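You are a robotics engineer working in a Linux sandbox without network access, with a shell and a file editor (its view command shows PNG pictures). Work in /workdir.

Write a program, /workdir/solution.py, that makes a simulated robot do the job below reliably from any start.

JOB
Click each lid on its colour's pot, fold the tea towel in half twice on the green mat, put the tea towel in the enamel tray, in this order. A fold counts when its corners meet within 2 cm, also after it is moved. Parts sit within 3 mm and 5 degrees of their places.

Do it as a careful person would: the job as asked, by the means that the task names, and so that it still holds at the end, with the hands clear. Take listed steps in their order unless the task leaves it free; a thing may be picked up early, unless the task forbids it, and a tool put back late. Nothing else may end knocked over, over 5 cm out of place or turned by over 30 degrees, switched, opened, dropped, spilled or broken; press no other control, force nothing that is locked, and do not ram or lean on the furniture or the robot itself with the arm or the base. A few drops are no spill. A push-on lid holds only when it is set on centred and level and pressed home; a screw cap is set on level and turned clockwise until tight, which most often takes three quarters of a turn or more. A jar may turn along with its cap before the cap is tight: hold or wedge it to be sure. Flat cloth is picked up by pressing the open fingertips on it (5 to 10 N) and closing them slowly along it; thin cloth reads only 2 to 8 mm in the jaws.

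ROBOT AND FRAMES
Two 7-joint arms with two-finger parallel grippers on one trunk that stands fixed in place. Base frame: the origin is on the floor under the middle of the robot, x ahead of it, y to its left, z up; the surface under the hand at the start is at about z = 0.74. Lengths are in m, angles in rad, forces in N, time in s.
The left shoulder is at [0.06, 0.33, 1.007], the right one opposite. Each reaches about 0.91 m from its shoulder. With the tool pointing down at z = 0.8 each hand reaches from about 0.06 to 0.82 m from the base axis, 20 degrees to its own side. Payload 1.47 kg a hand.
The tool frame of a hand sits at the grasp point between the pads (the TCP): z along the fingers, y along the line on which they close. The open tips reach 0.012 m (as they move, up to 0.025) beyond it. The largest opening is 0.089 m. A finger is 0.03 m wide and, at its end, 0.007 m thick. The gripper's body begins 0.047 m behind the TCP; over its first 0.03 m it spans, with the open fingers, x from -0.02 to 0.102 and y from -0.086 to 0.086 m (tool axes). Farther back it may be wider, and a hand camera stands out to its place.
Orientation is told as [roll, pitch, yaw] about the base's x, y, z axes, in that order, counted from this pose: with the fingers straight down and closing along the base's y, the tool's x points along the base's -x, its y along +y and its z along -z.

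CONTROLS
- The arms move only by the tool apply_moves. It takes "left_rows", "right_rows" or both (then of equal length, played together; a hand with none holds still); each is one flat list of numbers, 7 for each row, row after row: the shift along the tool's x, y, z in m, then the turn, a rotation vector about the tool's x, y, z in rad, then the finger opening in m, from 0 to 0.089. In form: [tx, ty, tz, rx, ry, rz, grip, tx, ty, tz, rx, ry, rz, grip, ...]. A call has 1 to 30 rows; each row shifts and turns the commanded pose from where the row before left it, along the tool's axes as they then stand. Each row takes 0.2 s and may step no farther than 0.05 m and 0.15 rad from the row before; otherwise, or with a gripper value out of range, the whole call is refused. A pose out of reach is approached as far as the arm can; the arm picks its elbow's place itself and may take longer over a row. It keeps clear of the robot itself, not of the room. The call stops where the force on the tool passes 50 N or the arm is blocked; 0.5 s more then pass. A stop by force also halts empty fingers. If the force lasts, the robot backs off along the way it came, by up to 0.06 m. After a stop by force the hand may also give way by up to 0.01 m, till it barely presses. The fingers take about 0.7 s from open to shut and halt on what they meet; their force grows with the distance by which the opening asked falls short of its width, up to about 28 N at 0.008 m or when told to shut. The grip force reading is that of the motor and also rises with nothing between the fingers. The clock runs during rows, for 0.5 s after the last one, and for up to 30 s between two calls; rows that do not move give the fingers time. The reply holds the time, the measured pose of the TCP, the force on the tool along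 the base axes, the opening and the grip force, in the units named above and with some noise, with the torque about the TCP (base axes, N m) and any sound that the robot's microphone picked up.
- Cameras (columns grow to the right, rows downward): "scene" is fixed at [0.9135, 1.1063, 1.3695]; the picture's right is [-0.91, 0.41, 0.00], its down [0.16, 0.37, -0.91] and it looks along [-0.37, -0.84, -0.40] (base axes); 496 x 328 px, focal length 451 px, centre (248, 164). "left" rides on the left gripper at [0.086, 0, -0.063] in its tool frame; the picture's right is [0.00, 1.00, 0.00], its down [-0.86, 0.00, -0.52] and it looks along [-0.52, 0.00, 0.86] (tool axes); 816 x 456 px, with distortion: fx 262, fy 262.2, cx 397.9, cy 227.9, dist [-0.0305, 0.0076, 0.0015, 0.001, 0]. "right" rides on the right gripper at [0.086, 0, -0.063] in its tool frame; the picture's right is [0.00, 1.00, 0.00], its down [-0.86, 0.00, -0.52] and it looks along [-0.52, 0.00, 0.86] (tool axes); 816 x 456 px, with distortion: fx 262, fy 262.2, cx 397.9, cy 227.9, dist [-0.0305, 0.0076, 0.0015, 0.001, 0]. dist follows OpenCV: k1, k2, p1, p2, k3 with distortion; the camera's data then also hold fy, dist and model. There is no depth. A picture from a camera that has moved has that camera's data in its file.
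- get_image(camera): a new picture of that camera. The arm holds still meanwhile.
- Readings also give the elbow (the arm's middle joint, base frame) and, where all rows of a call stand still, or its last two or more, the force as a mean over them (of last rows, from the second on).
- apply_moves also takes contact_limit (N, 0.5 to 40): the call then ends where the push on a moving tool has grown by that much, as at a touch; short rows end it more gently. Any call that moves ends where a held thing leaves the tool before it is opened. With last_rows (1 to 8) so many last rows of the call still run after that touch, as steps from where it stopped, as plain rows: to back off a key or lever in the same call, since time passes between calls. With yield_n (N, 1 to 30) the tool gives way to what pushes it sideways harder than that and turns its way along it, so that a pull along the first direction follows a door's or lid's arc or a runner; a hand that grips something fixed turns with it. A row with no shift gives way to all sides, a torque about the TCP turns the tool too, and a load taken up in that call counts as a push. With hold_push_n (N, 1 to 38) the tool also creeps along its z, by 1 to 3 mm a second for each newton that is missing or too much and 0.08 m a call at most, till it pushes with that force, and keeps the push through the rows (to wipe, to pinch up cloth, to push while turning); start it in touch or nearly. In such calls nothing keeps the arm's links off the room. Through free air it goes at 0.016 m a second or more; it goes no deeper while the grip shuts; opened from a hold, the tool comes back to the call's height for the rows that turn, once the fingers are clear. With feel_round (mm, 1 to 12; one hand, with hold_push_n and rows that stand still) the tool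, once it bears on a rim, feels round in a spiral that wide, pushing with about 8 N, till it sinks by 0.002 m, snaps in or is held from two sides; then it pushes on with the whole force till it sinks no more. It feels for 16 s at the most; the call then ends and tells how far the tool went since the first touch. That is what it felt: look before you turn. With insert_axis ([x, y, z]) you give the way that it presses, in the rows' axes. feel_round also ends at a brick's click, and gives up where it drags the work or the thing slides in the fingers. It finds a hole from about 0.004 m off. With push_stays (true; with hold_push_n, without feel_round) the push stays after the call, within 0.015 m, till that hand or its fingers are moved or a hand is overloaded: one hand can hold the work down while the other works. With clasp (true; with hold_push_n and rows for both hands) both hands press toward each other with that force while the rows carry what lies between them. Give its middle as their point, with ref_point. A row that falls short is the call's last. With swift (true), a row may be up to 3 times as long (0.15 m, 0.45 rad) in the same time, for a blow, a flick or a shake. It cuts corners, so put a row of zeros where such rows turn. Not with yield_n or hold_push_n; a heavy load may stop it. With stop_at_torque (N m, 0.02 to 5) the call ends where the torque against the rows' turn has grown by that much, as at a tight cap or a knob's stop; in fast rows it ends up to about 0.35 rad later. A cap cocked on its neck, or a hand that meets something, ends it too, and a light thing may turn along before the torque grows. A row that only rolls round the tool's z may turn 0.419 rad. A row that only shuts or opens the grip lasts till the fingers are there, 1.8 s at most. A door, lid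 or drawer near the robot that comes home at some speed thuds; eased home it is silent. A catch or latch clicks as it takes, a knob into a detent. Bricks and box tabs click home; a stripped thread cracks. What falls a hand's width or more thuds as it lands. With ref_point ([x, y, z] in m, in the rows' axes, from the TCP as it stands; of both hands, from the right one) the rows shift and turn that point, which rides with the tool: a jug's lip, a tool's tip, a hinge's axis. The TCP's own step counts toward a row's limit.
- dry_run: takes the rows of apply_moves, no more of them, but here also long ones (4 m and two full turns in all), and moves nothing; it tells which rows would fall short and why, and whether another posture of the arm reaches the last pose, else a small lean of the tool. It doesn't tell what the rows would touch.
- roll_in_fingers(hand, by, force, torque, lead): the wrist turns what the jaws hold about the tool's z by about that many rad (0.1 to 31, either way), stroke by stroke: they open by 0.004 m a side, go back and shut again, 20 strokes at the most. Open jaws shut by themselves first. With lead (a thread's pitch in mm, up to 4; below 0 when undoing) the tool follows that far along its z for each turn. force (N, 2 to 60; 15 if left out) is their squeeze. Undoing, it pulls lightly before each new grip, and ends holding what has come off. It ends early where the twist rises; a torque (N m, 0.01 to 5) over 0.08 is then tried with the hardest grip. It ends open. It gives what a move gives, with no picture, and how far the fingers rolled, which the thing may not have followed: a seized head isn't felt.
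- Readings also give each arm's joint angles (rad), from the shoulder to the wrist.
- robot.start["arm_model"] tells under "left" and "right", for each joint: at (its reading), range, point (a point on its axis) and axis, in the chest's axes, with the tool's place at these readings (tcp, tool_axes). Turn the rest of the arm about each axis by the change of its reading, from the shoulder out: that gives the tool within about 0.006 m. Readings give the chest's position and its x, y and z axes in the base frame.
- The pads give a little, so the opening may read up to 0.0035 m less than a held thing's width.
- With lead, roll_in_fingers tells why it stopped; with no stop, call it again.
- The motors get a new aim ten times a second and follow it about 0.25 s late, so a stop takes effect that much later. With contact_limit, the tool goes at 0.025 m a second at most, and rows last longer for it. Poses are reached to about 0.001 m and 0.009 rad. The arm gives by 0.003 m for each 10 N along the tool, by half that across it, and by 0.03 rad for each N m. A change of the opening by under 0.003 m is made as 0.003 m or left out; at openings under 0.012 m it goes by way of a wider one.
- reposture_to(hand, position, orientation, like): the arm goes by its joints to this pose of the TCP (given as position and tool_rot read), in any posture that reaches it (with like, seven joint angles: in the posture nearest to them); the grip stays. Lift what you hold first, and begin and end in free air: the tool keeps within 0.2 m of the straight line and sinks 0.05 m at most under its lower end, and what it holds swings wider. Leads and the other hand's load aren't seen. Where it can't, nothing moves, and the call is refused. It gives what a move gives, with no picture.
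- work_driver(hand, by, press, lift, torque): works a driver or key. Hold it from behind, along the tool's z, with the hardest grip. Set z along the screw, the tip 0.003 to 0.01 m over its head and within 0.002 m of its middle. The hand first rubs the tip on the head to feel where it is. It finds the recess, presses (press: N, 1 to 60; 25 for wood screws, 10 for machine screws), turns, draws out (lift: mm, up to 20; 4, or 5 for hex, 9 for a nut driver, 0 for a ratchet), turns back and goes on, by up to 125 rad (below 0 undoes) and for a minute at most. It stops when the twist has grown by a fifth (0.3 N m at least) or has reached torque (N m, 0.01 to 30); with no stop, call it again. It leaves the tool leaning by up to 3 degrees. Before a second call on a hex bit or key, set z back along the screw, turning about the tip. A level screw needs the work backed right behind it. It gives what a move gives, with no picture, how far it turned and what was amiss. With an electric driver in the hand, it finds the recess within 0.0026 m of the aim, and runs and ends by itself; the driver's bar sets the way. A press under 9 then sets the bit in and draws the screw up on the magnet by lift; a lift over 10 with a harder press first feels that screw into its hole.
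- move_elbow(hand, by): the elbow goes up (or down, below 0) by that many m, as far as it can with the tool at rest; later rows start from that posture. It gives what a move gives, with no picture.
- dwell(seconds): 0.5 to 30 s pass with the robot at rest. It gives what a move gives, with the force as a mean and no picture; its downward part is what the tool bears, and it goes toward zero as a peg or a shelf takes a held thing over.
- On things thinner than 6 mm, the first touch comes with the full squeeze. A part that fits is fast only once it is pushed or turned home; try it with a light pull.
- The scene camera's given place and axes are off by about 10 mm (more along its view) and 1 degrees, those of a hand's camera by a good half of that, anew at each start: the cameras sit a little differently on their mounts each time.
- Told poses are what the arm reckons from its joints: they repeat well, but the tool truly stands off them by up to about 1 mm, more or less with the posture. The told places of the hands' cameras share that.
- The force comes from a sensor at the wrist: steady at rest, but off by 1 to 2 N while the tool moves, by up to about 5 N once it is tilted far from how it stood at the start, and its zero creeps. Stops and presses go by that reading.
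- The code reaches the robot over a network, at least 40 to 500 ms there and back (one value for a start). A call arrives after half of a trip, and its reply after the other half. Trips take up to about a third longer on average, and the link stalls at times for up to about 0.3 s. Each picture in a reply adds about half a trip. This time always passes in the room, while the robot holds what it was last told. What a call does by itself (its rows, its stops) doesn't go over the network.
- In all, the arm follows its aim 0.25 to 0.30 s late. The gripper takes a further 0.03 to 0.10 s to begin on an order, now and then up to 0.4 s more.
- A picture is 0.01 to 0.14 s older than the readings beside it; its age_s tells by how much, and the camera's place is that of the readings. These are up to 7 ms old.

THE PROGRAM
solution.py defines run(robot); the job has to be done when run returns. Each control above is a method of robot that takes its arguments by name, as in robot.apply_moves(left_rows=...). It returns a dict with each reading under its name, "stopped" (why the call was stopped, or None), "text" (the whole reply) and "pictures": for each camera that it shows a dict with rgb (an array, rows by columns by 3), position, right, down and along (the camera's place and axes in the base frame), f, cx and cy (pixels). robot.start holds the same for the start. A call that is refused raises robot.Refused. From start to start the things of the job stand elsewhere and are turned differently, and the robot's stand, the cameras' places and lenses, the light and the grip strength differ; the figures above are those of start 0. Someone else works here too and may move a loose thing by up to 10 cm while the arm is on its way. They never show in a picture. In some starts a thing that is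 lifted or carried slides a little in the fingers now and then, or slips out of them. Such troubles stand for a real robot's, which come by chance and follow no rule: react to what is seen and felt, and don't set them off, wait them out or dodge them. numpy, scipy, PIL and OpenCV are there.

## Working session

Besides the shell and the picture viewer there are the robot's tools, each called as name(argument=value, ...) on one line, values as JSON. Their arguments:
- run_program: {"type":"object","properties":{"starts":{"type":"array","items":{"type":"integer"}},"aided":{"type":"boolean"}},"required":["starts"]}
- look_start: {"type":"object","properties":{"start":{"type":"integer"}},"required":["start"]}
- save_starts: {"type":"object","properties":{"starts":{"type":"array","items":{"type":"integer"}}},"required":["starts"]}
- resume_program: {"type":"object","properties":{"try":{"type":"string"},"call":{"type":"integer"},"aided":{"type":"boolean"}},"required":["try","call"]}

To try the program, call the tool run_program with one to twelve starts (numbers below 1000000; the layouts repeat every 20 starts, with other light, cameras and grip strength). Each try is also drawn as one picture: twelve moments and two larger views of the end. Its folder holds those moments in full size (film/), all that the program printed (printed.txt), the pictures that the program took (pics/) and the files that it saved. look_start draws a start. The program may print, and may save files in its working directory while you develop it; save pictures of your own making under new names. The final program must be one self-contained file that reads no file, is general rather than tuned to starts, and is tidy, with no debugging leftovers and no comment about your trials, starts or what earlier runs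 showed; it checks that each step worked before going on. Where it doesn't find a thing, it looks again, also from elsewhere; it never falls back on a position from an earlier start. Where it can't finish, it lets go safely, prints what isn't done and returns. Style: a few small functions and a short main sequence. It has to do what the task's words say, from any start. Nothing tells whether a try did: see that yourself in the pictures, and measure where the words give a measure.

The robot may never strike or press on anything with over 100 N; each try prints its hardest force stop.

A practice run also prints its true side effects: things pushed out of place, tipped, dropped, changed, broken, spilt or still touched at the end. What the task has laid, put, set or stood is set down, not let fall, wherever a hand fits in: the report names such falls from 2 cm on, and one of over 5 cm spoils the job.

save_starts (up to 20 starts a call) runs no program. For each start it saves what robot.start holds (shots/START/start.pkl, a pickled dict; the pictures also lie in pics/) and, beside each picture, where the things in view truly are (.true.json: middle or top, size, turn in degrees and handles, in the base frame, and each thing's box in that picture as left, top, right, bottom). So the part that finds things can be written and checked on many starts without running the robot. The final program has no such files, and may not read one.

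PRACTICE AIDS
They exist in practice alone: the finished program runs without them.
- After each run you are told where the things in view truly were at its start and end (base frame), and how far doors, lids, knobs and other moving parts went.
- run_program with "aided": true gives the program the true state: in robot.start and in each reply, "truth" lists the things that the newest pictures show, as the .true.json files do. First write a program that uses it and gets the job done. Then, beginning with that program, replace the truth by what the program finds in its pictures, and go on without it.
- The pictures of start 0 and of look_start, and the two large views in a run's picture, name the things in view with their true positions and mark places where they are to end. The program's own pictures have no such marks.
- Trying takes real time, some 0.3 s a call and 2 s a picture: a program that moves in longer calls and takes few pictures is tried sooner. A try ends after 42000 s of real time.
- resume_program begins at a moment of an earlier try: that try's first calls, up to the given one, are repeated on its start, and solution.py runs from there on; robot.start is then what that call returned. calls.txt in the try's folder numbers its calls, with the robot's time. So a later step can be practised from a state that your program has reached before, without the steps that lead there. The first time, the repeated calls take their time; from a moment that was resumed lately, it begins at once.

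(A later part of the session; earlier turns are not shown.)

```bash
cd /workdir; cat src/7_*.py src/8_*.py
```

```text
# ---------------------------------------------------------------- folding the towel and laying it in the tray

OVERHANG = 0.024    # how far the towel is slid over the table's edge, to be taken by its faces
SLANT = 0.75        # the lean with which one finger gets under it there
HOLD = 0.052        # how far from the corners the left hand holds the ends of the folded towel


def look_for_edge(rig):
    for x in (-0.12, 0):
        rig.go({'right': [camera_over(rig.mat + [x, -MAT_HALF[1] - 0.03], 0.25, -PI)]}, swift=True)
        rig.edge = find_edge(rig.view('right'), rig.mat)
        if rig.edge is not None:
            return
    raise Unfinished("the table's edge is not in sight")


def look_for_tray(rig):
    """The tray, and the view that shows it."""
    for shift in ((0, 0.49), (0.06, 0.56), (-0.05, 0.42)):
        view = look_down(rig, rig.mat + shift, 0.34, PI)
        tray = find_tray(view)
        if tray:
            return tray, view
    raise Unfinished('the tray is not in sight')


def fold_first(rig, outline):
    """Lifts the spread towel by the ends of its long middle line and lays it down doubled; gives its box."""
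    sheet = as_sheet(outline)
    middle = free_edge(rig, sheet) + rig.free_edge * across(sheet.along) * SHORT / 2
    turn = PI / 2 - heading(sheet.along)
    spots = {}
    for hand, end in zip(HANDS, (middle[-3:], middle[:3])):
        outward = SIDE[hand] * sheet.along
        xy = exit_point(outline, end.mean(0), outward) - 0.022 * outward
        spots[hand] = xy, yaw_closing_along(hand, heading(across(outward)), xy, turn)
    if not pinch(rig, spots) or not lay_out(rig, SHORT / 2 - 0.01, 0.005, -1):
        raise Unfinished('the towel left the fingers in the first fold')
    strip = folded(look_at_mat(rig, np.add(work_spot(rig), [0.02 + SHORT / 4, 0]))[0], LONG, 0.012)
    if not strip:
        raise Unfinished('the edges of the first fold do not meet')
    return strip


def slide(rig, start, end, turn):
    """Presses the right fingertips on the cloth, and moves and turns it with them."""
    first, last = [touching('right', xy, TABLE + 0.022, yaw - 1.5 * PI) for xy, yaw in ((start, -turn), (end, 0))]
    come_down(rig, {'right': first}, 0.085)
    path = np.linspace(first, last, int(max(norm(end - start) / 0.012, abs(turn) / 0.1, 3)) + 2)
    rig.play({'right': [[0.0002 * (-1) ** k, 0, 0, 0, 0, 0, 0.085] for k in range(6)]}, hold_push_n=5)
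    rig.play({'right': [row(a, b, 0.085) for a, b in zip(path, path[1:])]}, hold_push_n=5)


def slide_to_edge(rig, box, x, along, lever):
    """Slides the folded towel, pressing it that far along from its middle, until it overhangs the
    table's edge at x, turned this way; gives its box there."""
    def depth(of):
        return abs(along @ LEFTWARD) * of.length + abs(across(along) @ LEFTWARD) * of.width

    aim = np.array([x, rig.edge - OVERHANG + depth(box) / 2])
    for _ in range(4):
        turn = heading(along @ frame(box.along))
        if abs(box.middle[1] - aim[1]) < 0.005 and abs(turn) < 0.045:
            return box
        slide(rig, box.middle + lever * box.along, aim + lever * along, turn)
        outline, _ = look_at_mat(rig, aim)
        seen = fit_box(outline) if len(outline) else None
        if not seen or abs(seen.length - box.length) + abs(seen.width - box.width) > 0.035:
            break
        drooping = depth(box) - depth(seen)
        box = box._replace(middle=seen.middle - drooping / 2 * LEFTWARD, along=seen.along * np.sign(seen.along @ along))
    raise Unfinished("the towel could not be slid to the table's edge")


def shut_along(rig, hand, pose_for, opening):
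    """Shuts the jaws slowly while the hand follows pose_for(gap); tells whether they got the cloth."""
    gaps = [*np.linspace(opening, 0.013, 8)[1:], 0, 0]
    poses = [rig.pose(hand), *(pose_for(max(gap, 0.005)) for gap in gaps)]
    rig.grip[hand] = 0
    rig.play({hand: [row(a, b, gap) for a, b, gap in zip(poses, poses[1:], gaps)]})
    return rig.holds(hand)


def take_overhang(rig, x, yaw):
    """Brings one finger up under the cloth that overhangs the table's edge and shuts the jaws on it."""
    def lower_tip(y, z, gap=0.075):
        point = np.array([x, rig.edge + y, TABLE + z]) + gap / 2 * np.array([0, np.cos(SLANT), np.sin(SLANT)])
        return fingertips(point, yaw, SLANT * LEFTWARD, gap)

    for low in (-0.028, -0.036):
        rig.go({'right': [lower_tip(-0.05, 0.07)]}, grip=0.075, swift=True)
        rig.go({'right': [lower_tip(-0.04, low), lower_tip(-0.006, low)]}, step=0.03)
        rig.go({'right': [lower_tip(-0.005, 0.003)]}, step=0.012)
        if shut_along(rig, 'right', lambda gap: lower_tip(-0.004, 0.005, gap), 0.075):
            return
        rig.go({'right': [lower_tip(-0.05, 0.04, 0.015)]}, grip=0.015)
    raise Unfinished("the towel could not be taken at the table's edge")


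def turn_over_end(rig, strip, start):
    """Carries the end that is held at this point over like a page, and lays it on the other end."""
    travel = strip.along * (2 * (strip.middle - start) @ strip.along - 0.01)
    twist = 2 * heading(strip.along) - PI

    def pose(share, height, lean):
        turn = twist * min(share, 1)
        return fingertips(np.r_[start + share * travel, TABLE + height], turn - PI, lean * towards(PI / 2 + turn))

    arc = (0.04, 0.051, 0.7), (0.25, 0.13, 0.3), (0.5, 0.15, -0.1), (0.75, 0.11, -0.5), (0.93, 0.06, -0.7)
    if not (rig.go({'right': [pose(*stop) for stop in arc]}, step=0.028)
            and rig.go({'right': [pose(1, 0.015, -0.7)]}, step=0.015) and rig.holds('right')):
        raise Unfinished('the towel left the fingers in the second fold')
    rig.fingers(['right'], [0.014])
    rig.go({'right': [pose(1.08, 0.02, -0.7), pose(1.15, 0.06, -0.7)]}, step=0.012)


def fold_second(rig, strip):
    """Folds the doubled towel end on end; gives its box, with 'along' toward the ends."""
    strip = slide_to_edge(rig, strip, max(rig.mat[0] - 0.14, 0.42), LEFTWARD, -0.13)
    start = np.array([strip.middle[0] - strip.along[0] * strip.length / 2 + 0.005, rig.edge - 0.004])
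    take_overhang(rig, start[0], -PI)
    turn_over_end(rig, strip, start)
    outline, view = look_at_mat(rig, end_of(strip) - LONG / 4 * strip.along)
    packet = folded(outline, LONG / 2, 0.018)
    if not packet or abs((top_layer_end(view, packet, TABLE + 0.01) - end_of(strip)) @ strip.along) > 0.015:
        raise Unfinished('the ends of the second fold do not meet')
    return packet


def hand_over(rig, x):
    """Lifts the folded towel by the corners held at the table's edge, and passes it to the left hand."""
    corners = np.array([max(0.45, rig.mat[0] - 0.15), min(-0.02, rig.mat[1] + 0.2), TABLE + 0.31])
    tilt = 0.85
    ends, side = np.array([0, np.sin(tilt), -np.cos(tilt)]), np.array([0, -np.cos(tilt), -np.sin(tilt)])

    def right(depth):
        return fingertips(corners + 0.025 * side + depth * ends, -1.5 * PI, tilt * LEFTWARD)

    def left(depth, gap=0.06):
        return fingertips(corners + HOLD * ends + depth * side, 1.5 * PI, (tilt - PI / 2) * LEFTWARD, gap)

    lift = [fingertips(np.array([x + dx, rig.edge + y, TABLE + z]), -turn * PI, SLANT * LEFTWARD)
            for dx, y, z, turn in ((0, 0.01, 0.05, 2), (-0.04, 0.07, 0.2, 1.8), (-0.06, 0.14, 0.28, 1.5))]
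    if rig.go({'right': [*lift, right(0.024)]}, step=0.042) and rig.holds('right'):
        rig.go({'left': [left(-0.1)]}, grip=0.06, swift=True)
        for depth in (0.024, 0.04):
            rig.go({'left': [left(-0.025), left(depth)]}, grip=0.06, step=0.025)
            if shut_along(rig, 'left', lambda gap: left(depth, gap), 0.06):
                rig.fingers(['right'], [0.02])
                rig.go({'right': [right(-0.036)]}, step=0.02)
                rig.go({'right': [parked('right')]}, swift=True)
                return
    raise Unfinished('the towel could not be passed to the left hand')


def lower_into(rig, tray):
    """Lets the towel that hangs in the left hand touch the tray's floor, and lays it down from there."""
    outward = needed_lean('left', tray.middle + 0.11 * tray.along, TRAY_FLOOR + 0.28)

    def pose(along, height, lean):
        xy = tray.middle + frame(tray.along) @ [along, SHORT / 4 - HOLD] - 0.06 * outward
        return fingertips(np.r_[xy, TRAY_FLOOR + height], heading(tray.along) + PI / 2, outward - lean * tray.along)

    rig.go({'left': [pose(-0.11, 0.26, 0)]})
    tray = find_tray(rig.view('left')) or tray
    down = (-0.11, 0.26, 0), (-0.11, 0.205, 0.1), (-0.06, 0.155, 0.3), (0.055, 0.05, 0.6)
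    if not (rig.holds('left') and rig.go({'left': [pose(*stop) for stop in down]}, step=0.028)):
        raise Unfinished('the towel left the fingers on its way to the tray')
    rig.go({'left': [pose(0.08, 0.017, 0.6)]}, step=0.005, contact_limit=6)
    rig.fingers(['left'], [0.016])
    rig.go({'left': [pose(0.108, 0.026, 0.55), pose(0.12, 0.06, 0.3)]}, step=0.012)


def lay_in_tray(rig, packet):
    """Takes the folded towel by its corners, lays it in the tray and makes sure that it lies there folded."""
    packet = slide_to_edge(rig, packet, max(rig.mat[0] - 0.18, 0.35), np.array([1.0, 0]), 0)
    tray, _ = look_for_tray(rig)
    x = (end_of(packet) - across(packet.along) * packet.width / 2)[0] - 0.025
    take_overhang(rig, x, -2 * PI)
    hand_over(rig, x)
    lower_into(rig, tray)
    tray, view = look_for_tray(rig)
    outline = towel_outline(view, tray.middle, np.array([0.2, 0.24]), TRAY_FLOOR + 0.006, rig.mat)
    packet = folded(outline, LONG / 2, 0.025)
    if not packet or (abs((outline - tray.middle) @ frame(tray.along)) > np.divide(TRAY_SIZE, 2)).any():
        raise Unfinished('the towel does not lie folded within the tray')


def fold_and_stow(rig):
    """Folds the towel twice and lays it in the tray; after a mishap it starts again from spreading it."""
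    look_for_edge(rig)
    for attempt in range(5):
        outline = spread(rig, tangled=attempt > 0)
        try:
            lay_in_tray(rig, fold_second(rig, fold_first(rig, outline)))
            return
        except Unfinished as mishap:
            last_mishap = mishap
        put_down(rig)
    raise last_mishap


# ---------------------------------------------------------------- the job

def run(robot):
    rig = Rig(robot)
    to_do = ['click the lids on their pots', 'fold the tea towel twice and put it in the tray']
    try:
        survey(rig)
        for step in (click_lids, fold_and_stow):
            step(rig)
            del to_do[0]
    except (Unfinished, robot.Refused) as trouble:
        put_down(rig)
        rig.go({hand: [rig.nudged(hand, z=max(0, 0.9 - rig.pose(hand)[2]))] for hand in HANDS})
        print(f'Not done: {"; ".join(to_do)} ({trouble}).')
```

```bash
cd /workdir; cat src/2_*.py src/4_*.py
```

```text
# ---------------------------------------------------------------- cameras

MAT_TINT = np.array([-0.44, -0.17])     # log(red / green), log(blue / green) under white light
CELL = 0.002                            # the grain of plans drawn from pictures
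Box = namedtuple('Box', 'middle along length width')


class View:
    """A hand camera's picture and geometry; mount (shift, turn) and cast are the camera's errors."""

    def __init__(self, picture, mount, cast):
        self.rgb = picture['rgb']
        self.lens = np.array([[picture['f'], 0, picture['cx']], [0, picture['fy'], picture['cy']], [0, 0, 1.0]])
        self.dist = np.array(picture['dist'], float)
        self.told_axes = Rot.from_matrix(np.array([picture[k] for k in ('right', 'down', 'along')]).T).as_matrix()
        self.told_place = np.array(picture['position'], float)
        self.correct(mount)
        smooth = cv2.GaussianBlur(self.rgb.astype(np.float32), (0, 0), 0.8)
        self.light = smooth[..., 1]
        self.overlit_yellow = (self.light > 232) & (smooth[..., 0] < 1.04 * self.light) & (smooth[..., 2] < 0.91 * self.light)
        self.tint = np.log((smooth[..., ::2] + 4) / (smooth[..., 1:2] + 4)) - cast
        red, blue = np.moveaxis(self.tint + cast, -1, 0)
        self.mat = biggest(closed((red < -0.2) & (blue < 0.15) & (blue - red > 0.12) & (self.light > 25), 1))
        self.mat_tints = (self.tint + cast)[self.mat]

    def correct(self, mount):
        self.place = self.told_place + self.told_axes @ mount[:3]
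        self.axes = self.told_axes @ Rot.from_rotvec(mount[3:]).as_matrix()

    def pixel(self, points):
        local = (np.asarray(points, float) - self.place) @ self.axes
        x, y = np.moveaxis(np.clip(local[..., :2] / np.maximum(local[..., 2:], 1e-6), -2.2, 2.2), -1, 0)
        k1, k2, p1, p2, k3 = self.dist
        r2 = x * x + y * y
        radial = 1 + r2 * (k1 + r2 * (k2 + r2 * k3))
        u = x * radial + 2 * p1 * x * y + p2 * (r2 + 2 * x * x)
        v = y * radial + p1 * (r2 + 2 * y * y) + 2 * p2 * x * y
        return np.stack([u, v], -1) * np.diag(self.lens)[:2] + self.lens[:2, 2]

    def rays(self, pixels):
        flat = cv2.undistortPoints(np.asarray(pixels, float).reshape(-1, 1, 2), self.lens, self.dist)[:, 0]
        return np.c_[flat, np.ones(len(flat))]

    def ground(self, rays, z):
        way = rays @ self.axes.T
        return self.place[:2] + way[:, :2] * (z - self.place[2]) / np.minimum(way[:, 2:], -1e-3)

    def read(self, image, xy, z):
        """The values of an image (of this picture's shape) at points of a level plane."""
        pixels = self.pixel(np.concatenate([xy, np.full_like(xy[..., :1], z)], -1))
        return sample(image, pixels)


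def sample(image, pixels):
    spots = np.asarray(pixels, np.float32).reshape(len(pixels), -1, 2)
    values = cv2.remap(image.astype(np.float32), spots, None, cv2.INTER_LINEAR)
    return values.reshape(pixels.shape[:-1] + image.shape[2:])


def grid(low, high, cell):
    return np.stack(np.meshgrid(*[np.arange(a, b, cell) for a, b in zip(low, high)], indexing='ij'), -1)


def morphed(mask, how, radius):
    ball = cv2.getStructuringElement(cv2.MORPH_ELLIPSE, (2 * radius + 1,) * 2)
    return cv2.morphologyEx(mask.astype(np.uint8), how, ball) > 0


def closed(mask, radius):
    return morphed(mask, cv2.MORPH_CLOSE, radius)


def opened(mask, radius):
    return morphed(mask, cv2.MORPH_OPEN, radius)


def biggest(mask):
    count, labels, stats, _ = cv2.connectedComponentsWithStats(mask.astype(np.uint8), connectivity=4)
    return labels == 1 + np.argmax(stats[1:, 4]) if count > 1 else mask


def filled(mask):
    patches = cv2.findContours(mask.astype(np.uint8), cv2.RETR_EXTERNAL, cv2.CHAIN_APPROX_NONE)[0]
    return cv2.drawContours(mask.astype(np.uint8), patches, -1, 1, cv2.FILLED) > 0


def border(mask):
    """The (column, row) points round a mask's one patch."""
    found = cv2.findContours(mask.astype(np.uint8), cv2.RETR_EXTERNAL, cv2.CHAIN_APPROX_NONE)[0]
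    return max(found, key=len)[:, 0].astype(float) if found else np.zeros((0, 2))


def area(outline):
    return cv2.contourArea(outline.astype(np.float32))


def long_axis(outline):
    """The direction (leftward) of the longer side of the least rectangle round an outline."""
    _, (a, b), turn = cv2.minAreaRect(outline.astype(np.float32))
    along = towards(np.radians(turn) + (PI / 2 if b > a else 0))
    return along * np.sign(along[1] or 1)


def softened(misfit):
    """Residuals for a least-squares fit that outliers hardly pull."""
    return np.sign(misfit) * np.sqrt(np.log1p(misfit ** 2))


def fit_box(outline, size=None):
    """The rectangle, of this size or of any, that an outline follows best; 'along' is its long axis, leftward."""
    def misfit(x):
        local = (outline - x[:2]) @ frame(towards(x[2]))
        return softened((abs(local) - np.divide(size or x[3:], 2)).max(1) / 0.002)

    middle, sides, _ = cv2.minAreaRect(outline.astype(np.float32))
    x = least_squares(misfit, np.r_[middle, heading(long_axis(outline)), max(sides), min(sides)], x_scale=0.003).x
    return Box(x[:2], towards(x[2]), *(size or x[3:]))


def mat_edge(view):
    """Rays to the points where the mat meets wood."""
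    points = border(view.mat)
    if len(points) < 50:
        return np.zeros((0, 3))
    normal = unit(np.roll(points, -4, 0) - np.roll(points, 4, 0))[:, ::-1] * [-1, 1]
    steps = np.arange(-4, 5.01, 0.5)
    colours = sample(view.rgb, points[:, None] + steps[:, None] * normal[:, None])
    redness = colours[..., 0] - colours[..., 1]
    inner, outer = redness[:, :3].mean(1), redness[:, -3:].mean(1)
    share = np.clip((redness - inner[:, None]) / np.maximum(outer - inner, 1)[:, None], 0, 1)
    edge = points + (steps[-1] + 0.25 - 0.5 * share.sum(1))[:, None] * normal
    red, green, blue = (colours[:, -3:].mean(1) + 4).T
    half = np.array(view.mat.shape[::-1]) / 2
    good = (red > 1.12 * green) & (green > 1.15 * blue) & (outer - inner > 25) & (abs(points - half) < half - 7).all(1)
    return view.rays(edge[good][::2]) if good.any() else np.zeros((0, 3))


def calibrate(rig, views):
    """Fits the mat's place and the cameras' errors to the mat as seen in [(hand, view), ...]."""
    edges = [mat_edge(view) for _, view in views]
    cells = grid((0, -1), (1.3, 0.7), 0.004)
    green = biggest(opened(np.max([view.read(view.mat, cells, TABLE) > 0.5 for _, view in views], 0), 3))
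    if green.sum() < 5000:
        raise Unfinished('the green mat is not in sight')
    middle, _, turn = cv2.minAreaRect(cells[green].astype(np.float32))
    x = np.r_[np.zeros(12), middle, (np.radians(turn) + PI / 4) % (PI / 2) - PI / 4, 0, 0]
    spread = np.tile([0.005] * 3 + [0.01] * 3, 2)

    def cost(x, scale):
        misfit = []
        for (hand, view), rays in zip(views, edges):
            k = HANDS.index(hand)
            view.correct(x[6 * k:6 * k + 6])
            points = view.ground(rays, TABLE)
            off = (abs((points - x[12:14]) @ frame(towards(x[14]))) - MAT_HALF).max(1)
            distance = np.hypot(norm(points - view.place[:2], axis=1), view.place[2] - TABLE)
            misfit.append(off * 0.4 / distance - x[15 + k])
        return np.r_[0.5 * softened(np.concatenate(misfit) / scale), x[:12] / spread, x[15:] / 0.0003]

    for scale in (0.01, 0.003, 0.001, 0.0005):
        x = least_squares(cost, x, x_scale=0.003, max_nfev=15, args=(scale,)).x
    rig.mount, rig.mat = {'left': x[:6], 'right': x[6:12]}, x[12:14]
    for hand in HANDS:
        rig.cast[hand] = np.median(np.concatenate([view.mat_tints for own, view in views if own == hand]), 0) - MAT_TINT


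# ---------------------------------------------------------------- seeing the towel

LONG, SHORT = 0.433, 0.313      # the towel's edges
STRIPES = 0.038                 # how far its pairs of stripes run from the short edges
Tip = namedtuple('Tip', 'index place inward sharp clean long_edge')


def towel_outline(view, middle, half, z, mat):
    """The towel's outline within a box, anticlockwise and evenly spaced; empty if it isn't there."""
    cells = grid(middle - half, middle + half, CELL)
    yellow = view.read(yellow_mask(view), cells, z) > 0.5
    not_mat = view.read((view.tint[..., 0] > -0.15) & (view.light > 12), cells, z) > 0.5
    on_mat = (abs(cells - mat) < MAT_HALF - 0.008).all(-1) & (cells[..., 1] < mat[1] + 0.28)
    body = biggest(closed(yellow, 6))
    nearby = morphed(body, cv2.MORPH_DILATE, 20)
    mask = biggest(opened(closed(not_mat & np.where(on_mat, nearby, body) | body & yellow, 1), 1))
    if mask.sum() * CELL ** 2 < 0.005:
        return np.zeros((0, 2))
    points = cells[0, 0] + border(mask)[:, ::-1] * CELL
    points = (points + np.roll(points, 1, 0) + np.roll(points, -1, 0)) / 3
    run = np.cumsum(norm(points - np.roll(points, 1, 0), axis=1))
    points = np.stack([np.interp(np.arange(0, run[-1], CELL), run, p, period=run[-1]) for p in points.T], 1)
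    return points if cv2.contourArea(points.astype(np.float32), True) > 0 else points[::-1]


def fit_line(points):
    """Middle, direction (first to last) and scatter of points along a line."""
    middle = points.mean(0)
    _, sizes, axes = np.linalg.svd(points - middle, full_matrices=False)
    return middle, axes[0] * np.sign(axes[0] @ (points[-1] - points[0])), sizes[1] / np.sqrt(len(points))


def striped(view, corner, short_edge, long_edge):
    """0 to 1: how clearly the stripes run beside this edge of a corner."""
    spots = grid((0.006, -0.03), (0.04, 0.031), CELL) + [0, STRIPES]
    redness = np.median(view.read(view.tint[..., 0], corner + spots @ [short_edge, long_edge], TABLE + 0.004), 0)
    return np.clip((redness[10:21].mean() - max(redness[:7].mean(), redness[-6:].mean())) / 0.08, 0, 1)


def tips(outline, view):
    """The points that jut out; 'clean' rates each as a true corner that lies flat."""
    def opening(span):
        ahead, behind = unit(np.roll(outline, -span, 0) - outline), unit(np.roll(outline, span, 0) - outline)
        return (heading(behind.T) - heading(ahead.T)) % (2 * PI), unit(ahead + behind)

    if not len(outline):
        return []
    jut, inward = 0.7 * opening(10)[0] + 0.3 * opening(25)[0], opening(15)[1]
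    found = []
    for i in np.flatnonzero((jut < 2.55) & (jut == np.min([np.roll(jut, k) for k in range(-14, 15)], 0))):
        (p, a, scatter_a), (q, b, scatter_b) = [
            fit_line(np.take(outline, i + way * np.arange(4, 22), 0, mode='wrap')) for way in (1, -1)]
        square, long_edge, corner = bell(a @ b, 0.35), a, outline[i]
        if square > 0.1:
            corner = p + a * np.linalg.solve(np.c_[a, -b], q - p)[0]
            square *= bell(max(scatter_a, scatter_b), 0.0025) * bell(norm(corner - outline[i]), 0.015)
            marks = striped(view, corner, a, b), striped(view, corner, b, a)
            square, long_edge = square * abs(marks[0] - marks[1]), b if marks[0] > marks[1] else a
        found.append(Tip(i, outline[i], inward[i], np.clip(2.55 - jut[i], 0, 1), square, long_edge))
    return found


def lies_beyond(outline, pair):
    """Whether the towel lies on the far side of the line between two tips."""
    return (outline.mean(0) - pair['left'].place) @ across(pair['right'].place - pair['left'].place) > 0


def best_pair(outline, found):
    """The tips for the two hands: the ends of a long edge if possible, else far-flung ones."""
    def rating(pair):
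        left, right = pair['left'], pair['right']
        span, way = norm(right.place - left.place), unit(right.place - left.place)
        overreach = sum(max(norm(from_shoulder(hand, pinch_point(pair[hand]))) - 0.71, 0) for hand in HANDS)
        if span < 0.33 or overreach > 0.04 or way[1] > -0.3:
            return 0
        between = np.roll(outline, -left.index, 0)[:(right.index - left.index) % len(outline)]
        straight = bell(np.percentile(abs((between - left.place) @ across(way)), 80), 0.02)
        pointing = left.clean * bell(norm(left.long_edge - way), 0.3) + right.clean * bell(norm(right.long_edge + way), 0.3)
        edge = (3 if lies_beyond(outline, pair) else 1.5) * pointing + 2 * straight
        return edge * bell(span - 0.42, 0.09) + 0.2 * (left.sharp + right.sharp) + 8 * (min(span, 0.5) - 0.38) - 20 * overreach

    pair = max(({'left': left, 'right': right} for left in found for right in found), key=rating, default=None)
    return pair if pair and rating(pair) > 0.3 else None


def pinch_point(tip, inset=0.024):
    return tip.place + inset * tip.inward


Sheet = namedtuple('Sheet', 'middle along length widths near far')


def as_sheet(outline):
    """The outline taken as a rectangle: 'along' is its long axis (leftward), and 'widths' and 'near'
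    give its width and its near edge's points at even steps from the right end to the left."""
    along = long_axis(outline)
    away = -across(along)
    s, t = outline @ along, outline @ away
    ends = np.percentile(s, [4, 96])
    stations = np.linspace(ends[0] + 0.025, ends[1] - 0.025, 21)
    near, far = np.array([[f(t[abs(s - k) < 0.003]) for k in stations] for f in (np.min, np.max)])
    middle = ends.mean() * along + np.median(near + far) / 2 * away
    edges = [np.outer(stations, along) + np.outer(edge, away) for edge in (near, far)]
    return Sheet(middle, along, ends[1] - ends[0], far - near, *edges)


def exit_point(outline, start, way):
    """Where the line from start along way leaves the outline."""
    close = abs((outline - start) @ across(way)) < 0.012
    reach = (outline[close] - start) @ way
    return start + way * np.median(reach[reach > reach.max() - 0.01])


def sheet_corners(outline):
    """The corners of a spread towel as {(hand, edge): (tip, inward, shortfall)}; edge is -1 near, 1 far.
    The shortfall is how far the tip stays inside the rectangle that the towel's edges mark."""
    box, found = fit_box(outline, (LONG, SHORT)), {}
    for hand in HANDS:
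        for edge in (-1, 1):
            sideways, forward = SIDE[hand] * box.along, -edge * across(box.along)
            outward = unit(sideways + forward)
            beyond = (outline - box.middle - sideways * LONG / 2 - forward * SHORT / 2) @ outward
            found[hand, edge] = outline[beyond > beyond.max() - 0.002].mean(0), -outward, -beyond.max()
    return found


def corner_close_up(view, near, inward):
    """A corner seen from close beside it: where its edges would meet, and how high its tip stands."""
    sideways = across(inward)
    edges = unit([inward + sideways, inward - sideways])
    spots = grid((-0.03, -0.03), (0.065, 0.065), 0.0005)
    cloth = spots[biggest(closed(view.read(yellow_mask(view), near + spots @ edges, TABLE + 0.002) > 0.5, 10))]
    beside = [cloth[(cloth[:, 1 - k] > 0.04) & (cloth[:, k] < 0.025), k] for k in (0, 1)]
    if min(map(len, beside)) < 200:
        return near, 0
    place = near + [np.percentile(band, 4) - 0.001 for band in beside] @ edges
    tip = near + cloth[cloth.sum(1) < cloth.sum(1).min() + 0.001].mean(0) @ edges
    return place, (view.place[2] - TABLE) * ((tip - place) @ sideways) / ((tip - view.place[:2]) @ sideways)


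def end_of(box):
    return box.middle + box.along * box.length / 2


def top_layer_end(view, box, z):
    """Where a folded towel's top layer ends, toward its box's 'along', as told by the stripes."""
    spots = end_of(box) + grid((0, -0.065), (0.1, 0.065), 0.001) @ frame(-box.along).T
    redness = np.median(view.read(view.tint[..., 0], spots, z), 1)
    stripes = 0.009 + 0.001 * np.convolve(redness, np.ones(19), 'valid').argmax()
    return end_of(box) + (STRIPES - stripes) * box.along


def folded(outline, length, give):
    """The box of a towel that is folded to half its width and to this length, within so much; else None."""
    if not len(outline):
        return None
    box = fit_box(outline)
    if abs(box.length - length) > 0.018 or abs(box.width - SHORT / 2) > 0.02:
        return None
    return box if abs(as_sheet(outline).widths - SHORT / 2).max() < give else None
```

```bash
cd /workdir; cat src/3_*.py src/5_*.py
```

```text
# ---------------------------------------------------------------- seeing the lids, the pots and the tray

TINTS = {'wood': (0.21, -0.31), 'mat': MAT_TINT, 'plain': (0, 0),
         'pink': (0.35, 0.2), 'green': (-0.5, -0.47), 'red': (0.8, -0.03)}
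COLOURS = 'red', 'green', 'pink', 'white', 'black'
Round = namedtuple('Round', 'radius height z')      # z: the usual height of its middle
LID, POT = Round(0.021, 0.016, 0.757), Round(0.0175, 0.026, 0.776)
PITCH = 0.056                                       # from pot to pot in the rack
TRAY_SIZE, TRAY_FLOOR, TRAY_RIM = (0.3, 0.235), 0.753, 0.774
RING = towards(np.arange(96) * PI / 48).T


def yellow_mask(view):
    red, blue = np.moveaxis(view.tint, -1, 0)
    return opened((blue < -0.22) & (red > -0.12) & (red < -0.41 * blue) & (view.light > 20) | view.overlit_yellow, 1)


def colour_masks(view):
    """For each of TINTS and COLOURS, the pixels that show it."""
    nearest = np.argmin([norm(view.tint - tint, axis=-1) for tint in TINTS.values()], 0)
    nearest[(view.light < 35) & (norm(view.tint, axis=-1) < 0.3)] = list(TINTS).index('plain')
    masks = {name: nearest == k for k, name in enumerate(TINTS)}
    return dict(masks, white=masks['plain'] & (view.light > 85), black=masks['plain'] & (view.light < 135))


def rims(pose, shape):
    """Points round both rims of a cylinder; its pose is [x, y, z, turn about x, turn about y]."""
    points = np.c_[np.r_[RING, RING] * shape.radius, np.repeat([0.5, -0.5], len(RING)) * shape.height]
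    return Rot.from_rotvec([*pose[3:], 0]).apply(points) + pose[:3]


def outline_reach(view, own, behind, points, span):
    """Directions in the picture, and how far along each the thing near these points reaches."""
    ways, pixels = RING[::2], view.pixel(points)
    edge = pixels[np.argmax(pixels @ ways.T, 0)]
    steps = np.arange(-span - 2.5, span + 2.6, 0.5)
    lines = edge[:, None] + steps[:, None] * ways[:, None]
    colours = sample(view.rgb, lines)
    change = norm(colours[:, 6:-4] - colours[:, 4:-6], axis=2)
    rating = change * sample(own, lines)[:, :-10] * sample(behind, lines)[:, 10:]
    best = rating.argmax(1)[:, None]
    weight = np.maximum(change - np.take_along_axis(change, best, 1) / 2, 0) * (abs(np.arange(change.shape[1]) - best) <= 3)
    reach = (edge * ways).sum(1) + weight @ steps[5:-5] / np.maximum(weight.sum(1), 1e-6)
    return ways[rating.max(1) > 5], reach[rating.max(1) > 5]


def fit_round(view, colour, shape, guess, spread):
    """The pose of a lid or pot near a guess, and the share of its outline that bears it out."""
    masks = colour_masks(view)
    own, behind = masks[colour], ~masks[colour] & ~masks['black']
    scaled = np.zeros(5)
    for span, scale in ((0.01, 2), (0.005, 1), (0.002, 0.5)):
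        span = np.ceil(span * view.lens[0, 0] / norm(view.place - guess[:3]))
        ways, reach = outline_reach(view, own, behind, rims(guess + scaled * spread, shape), span)

        def misfit(x):
            return (view.pixel(rims(guess + x * spread, shape)) @ ways.T).max(0) - reach

        scaled = least_squares(lambda x: np.r_[softened(misfit(x) / scale), x], scaled, max_nfev=20).x
    return guess + scaled * spread, np.sum(abs(misfit(scaled)) < 1) / 48


def spot_scores(plans, shape):
    """For each colour and cell, how well a round thing of this shape explains the plans of all views."""
    radius = norm(grid((-0.036, -0.036), (0.037, 0.037), CELL), axis=-1)
    inside, around = radius < shape.radius - 0.003, abs(radius - shape.radius - 0.01) < 0.004
    kernel = inside / inside.sum() - 1.3 * around / around.sum()
    return {colour: np.min([cv2.filter2D(plan[colour], -1, kernel) for plan in plans], 0) for colour in COLOURS}


def find_set(views, middle):
    """Where the pots and the loose lids are around this point, each as {colour: xy}."""
    cells = grid(middle - [0.2, 0.36], middle + [0.25, 0.36], CELL)
    masks = [colour_masks(view) for view in views]
    pots, lids = [spot_scores([{colour: view.read(mask[colour], cells, shape.z) for colour in COLOURS}
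                               for view, mask in zip(views, masks)], shape) for shape in (POT, LID)]
    any_pot = np.max(list(pots.values()), 0).clip(0)

    def rack(angle):
        slots = np.round(np.outer(np.arange(-2, 3), towards(angle)) * PITCH / CELL).astype(int)
        total = sum(np.roll(any_pot, -slot, (0, 1)) for slot in slots)
        return total.max(), (slots + np.unravel_index(total.argmax(), total.shape)) % total.shape

    score, slots = max(map(rack, np.arange(0, PI, 0.015)), key=lambda found: found[0])
    if score < 2:
        return {}, {}
    slots = tuple(slots.T)
    order = linear_sum_assignment([-pots[colour][slots] for colour in COLOURS])[1]
    loose = norm(cells[:, :, None] - cells[slots], axis=-1).min(-1) > 0.03
    lids = {colour: (score * loose).ravel() for colour, score in lids.items()}
    return (dict(zip(COLOURS, cells[slots][order])),
            {colour: cells.reshape(-1, 2)[score.argmax()] for colour, score in lids.items() if score.max() > 0.35})


def find_tray(view):
    """The box of the tray's rim, or None; the towel may lie in it or hang before it."""
    cells = grid(view.place[:2] - 0.35, view.place[:2] + 0.35, CELL)
    bright = view.read(colour_masks(view)['white'] | yellow_mask(view), cells, TRAY_RIM) > 0.5
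    solid = opened(filled(closed(bright, 2)), 10)
    for patch in cv2.findContours(solid.astype(np.uint8), cv2.RETR_EXTERNAL, cv2.CHAIN_APPROX_NONE)[0]:
        outline = cells[patch[:, 0, 1], patch[:, 0, 0]]
        if abs(area(outline) / np.prod(TRAY_SIZE) - 1) < 0.2:
            tray = fit_box(outline)
            if norm(np.subtract(tray[2:], TRAY_SIZE)) < 0.02:
                return tray
    return None


def find_edge(view, mat):
    """The y at which the table's top ends on the right of the mat, or None."""
    cells = grid((view.place[0] - 0.04, mat[1] - MAT_HALF[1] - 0.1), (view.place[0] + 0.12, mat[1] - MAT_HALF[1] - 0.008), 0.0005)
    wooden = view.read(colour_masks(view)['wood'], cells, TABLE).mean(0)[::-1] > 0.5
    return cells[0, -1 - wooden.argmin(), 1] if wooden[0] and not wooden.all() else None


# ---------------------------------------------------------------- first look, and the lids

LID_YAW = 1.5 * PI      # the camera then looks along the table, away from the light
UNDER_TCP = 0.0172      # how far below the TCP the middle of a held lid is
SEATED = 0.789          # the middle of a lid that sits on its pot


def survey(rig):
    """Finds the mat and calibrates both hand cameras on it."""
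    views = [(hand, View(rig.robot.start['pictures'][hand], np.zeros(6), 0)) for hand in HANDS]

    def look(left, right):
        rig.go({'left': [left], 'right': [right]}, swift=True)
        views.extend((hand, rig.view(hand)) for hand in HANDS)

    look(at('left', (0.4, 0.33), 1.1, PI, np.array([0.2, 0])), at('right', (0.45, -0.22), 1.15, -PI, np.array([0.35, 0])))
    calibrate(rig, views)
    look(at('left', rig.mat + [-0.18, 0.39], 0.95, PI / 2), camera_over(rig.mat + [-0.1, -0.05], 0.47, -PI / 2))
    look(camera_over(rig.mat + [-0.03, 0.28], 0.45, PI), camera_over(rig.mat + [-0.05, -0.12], 0.45, -PI))
    look(at('left', rig.mat + [-0.18, 0.57], 0.95, 1.5 * PI), camera_over(rig.mat + [-0.1, -0.1], 0.4, -1.5 * PI))
    calibrate(rig, views)


def look_down(rig, xy, height, yaw=LID_YAW, tip=0.45):
    """The left camera's view from that high above a point."""
    clear = rig.nudged('left', z=max(0, 0.85 - rig.pose('left')[2]))
    rig.go({'left': [clear, camera_over(xy, height, yaw, tip)]}, swift=True)
    return rig.view('left')


def look_for_set(rig, wanted):
    """The pots and the loose lids; looks from elsewhere too while a wanted lid isn't found."""
    for shift in ((-0.15, 0.49), (-0.1, 0.42), (-0.05, 0.58), (0.05, 0.4)):
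        middle = rig.mat + shift
        pots, lids = find_set([look_down(rig, middle + [0, y], 0.36) for y in (0.1, -0.05)], middle)
        if pots and all(colour in lids for colour in wanted):
            break
    if not pots:
        raise Unfinished('the pots are not in sight')
    return pots, lids


def look_closely(rig, colour, shape, xy):
    """The exact place of a lid or pot, seen from straight above; None if it is no longer there."""
    view = look_down(rig, xy, shape.z + 0.17 - TABLE, tip=0.25)
    pose, share = fit_round(view, colour, shape, np.r_[xy, shape.z, 0, 0], np.array([0.02, 0.02, 0.005, 0, 0]))
    return pose[:2] if share > 0.6 else None


def roomy_yaw(xy, lids, pots):
    """The yaw at which the open fingers round this lid keep clear of the other lids and the rack."""
    finger = grid((-0.015, 0.028), (0.016, 0.037), 0.005).reshape(-1, 2)

    def rating(yaw):
        points = xy + np.r_[finger, -finger] @ [towards(yaw), across(towards(yaw))]
        room = [norm(points - place, axis=1).min() - radius
                for places, radius in ((lids, LID.radius), (pots, 0.036)) for place in places]
        return min(*room, 0.007) - 0.001 * abs(yaw - LID_YAW)

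    return max(LID_YAW + np.arange(-12, 4) * 0.2, key=rating)


def touch_down(rig, xy, z, force):
    """Lowers the left hand toward z until it meets something; gives the height that it reached."""
    rig.go({'left': [at('left', xy, z, rig.pose('left')[3])]}, step=0.003, contact_limit=force)
    return rig.pose('left')[2]


def holds_lid(rig):
    return rig.grip['left'] < 2 * LID.radius and abs(rig.gap('left') - 0.043) < 0.005


def pick_lid(rig, colour, xy, yaw):
    """Picks up a lid; gives how far from the TCP the camera has it (toward the yaw, across), or None unless it is held level."""
    rig.go({'left': [at('left', xy, z, yaw) for z in (0.83, 0.797)]}, grip=0.056)
    if touch_down(rig, xy, TABLE + 0.018, 3) > 0.778:
        return None
    rig.go({'left': [at('left', xy, rig.pose('left')[2] + 0.0025, yaw)]})
    rig.fingers(['left'], [0.048, 0.03])
    ahead = (xy - rig.pose('left')[:2]) @ towards(yaw)
    rig.go({'left': [at('left', xy, 0.81, turn) for turn in (yaw, LID_YAW)]}, step=0.02)
    guess = np.r_[rig.pose('left')[:3] - [0, 0, UNDER_TCP], 0, 0]
    pose, share = fit_round(rig.view('left'), colour, LID, guess, np.array([0.004, 0.004, 0.003, 0.3, 0.3]))
    level = share > 0.25 and norm(pose[3:]) < 0.1 and norm((pose - guess)[:3]) < 0.007
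    if holds_lid(rig) and level and rig.gap('left') < 0.0434:
        return np.array([ahead, (pose - guess)[:2] @ across(towards(LID_YAW))])
    return None


def carry_lid(rig, xy, yaw, pots):
    """Carries the lid there, no higher than the pots on its way require."""
    start = rig.pose('left')
    path = np.linspace(start, at('left', xy, 0.8, yaw), int(norm(start[:2] - xy) / 0.025) + 2)
    path[:, 2] = [0.828 if min(norm(pose[:2] - pot) for pot in pots) < 0.075 else 0.81 for pose in path]
    return rig.go({'left': list(path)}) and holds_lid(rig)


def release_lid(rig):
    rig.fingers(['left'], [0.056])
    rig.go({'left': [rig.nudged('left', z=0.03)]}, step=0.02)


def set_lid_down(rig, xy, pots):
    """Sets the lid down flat, to be picked up anew."""
    if carry_lid(rig, xy, LID_YAW, pots):
        touch_down(rig, xy, TABLE + 0.02, 6)
    release_lid(rig)


def seat_lid(rig, xy):
    """Lowers the lid on to its pot, feeling round if it meets the rim; tells whether it sits."""
    rig.go({'left': [at('left', xy, 0.819, rig.pose('left')[3])]})
    if touch_down(rig, xy, SEATED + UNDER_TCP - 0.005, 4) > SEATED + UNDER_TCP + 0.003:
        rig.play({'left': [[0] * 6 + [rig.grip['left']]] * 3}, hold_push_n=10, feel_round=4)
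    return abs(rig.pose('left')[2] - SEATED - UNDER_TCP) < 0.0035


def press_lid(rig, xy, snaps):
    """Presses on the lid with the fingertips until it clicks; tells whether it did."""
    above = {'left': [at('left', xy, SEATED + 0.038, rig.pose('left')[3])]}
    rig.fingers(['left'], [0.02])
    rig.go(above)
    for force in (22, 38, 38):
        if rig.snaps == snaps:
            rig.play({'left': [[0] * 6 + [0.02]] * 8}, hold_push_n=force)
            rig.go(above)
    return rig.snaps > snaps


def fit_lid(rig, colour, pots, lids, flat_places):
    """One go at clicking a lid on its pot; one that isn't held level is set down flat instead."""
    pot = look_closely(rig, colour, POT, pots[colour])
    lid = None if pot is None else look_closely(rig, colour, LID, lids[colour])
    if lid is None:
        return False
    pots.update({other: place + pot - pots[colour] for other, place in pots.items()})
    others = [place for other, place in lids.items() if other != colour]
    offset = pick_lid(rig, colour, lid, roomy_yaw(lid, others, pots.values()))
    if offset is not None:
        flat_places.append(lid)
        yaw = LID_YAW + heading(long_axis(np.array(list(pots.values())))) - PI / 2
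        aim, snaps = pot - frame(towards(yaw)) @ offset, rig.snaps
        if carry_lid(rig, aim, yaw, pots.values()) and (seat_lid(rig, aim) or rig.snaps > snaps):
            release_lid(rig)
            return press_lid(rig, aim, snaps)
    if holds_lid(rig):
        free = [place for place in flat_places if all(norm(place - other) > 0.055 for other in others)]
        set_lid_down(rig, min(free, key=lambda place: norm(place - rig.pose('left')[:2])), pots.values())
    else:
        release_lid(rig)
    return False


def click_lids(rig):
    """Clicks each lid on its pot, the ones near the middle of the rack first."""
    due, flat_places = set(COLOURS), [rig.mat + [-0.17, 0.26], rig.mat + [-0.05, 0.26]]
    pots, lids = look_for_set(rig, due)
    for _ in range(25):
        middle = np.mean(list(pots.values()), 0)
        colour = min(due & set(lids), key=lambda name: norm(lids[name] - middle), default=None)
        if colour and fit_lid(rig, colour, pots, lids, flat_places):
            due.remove(colour)
            del lids[colour]
        else:
            pots, lids = look_for_set(rig, due)
        if not due & set(lids):
            break
    if due:
        raise Unfinished('no click from these lids: ' + ', '.join(sorted(due)))
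```

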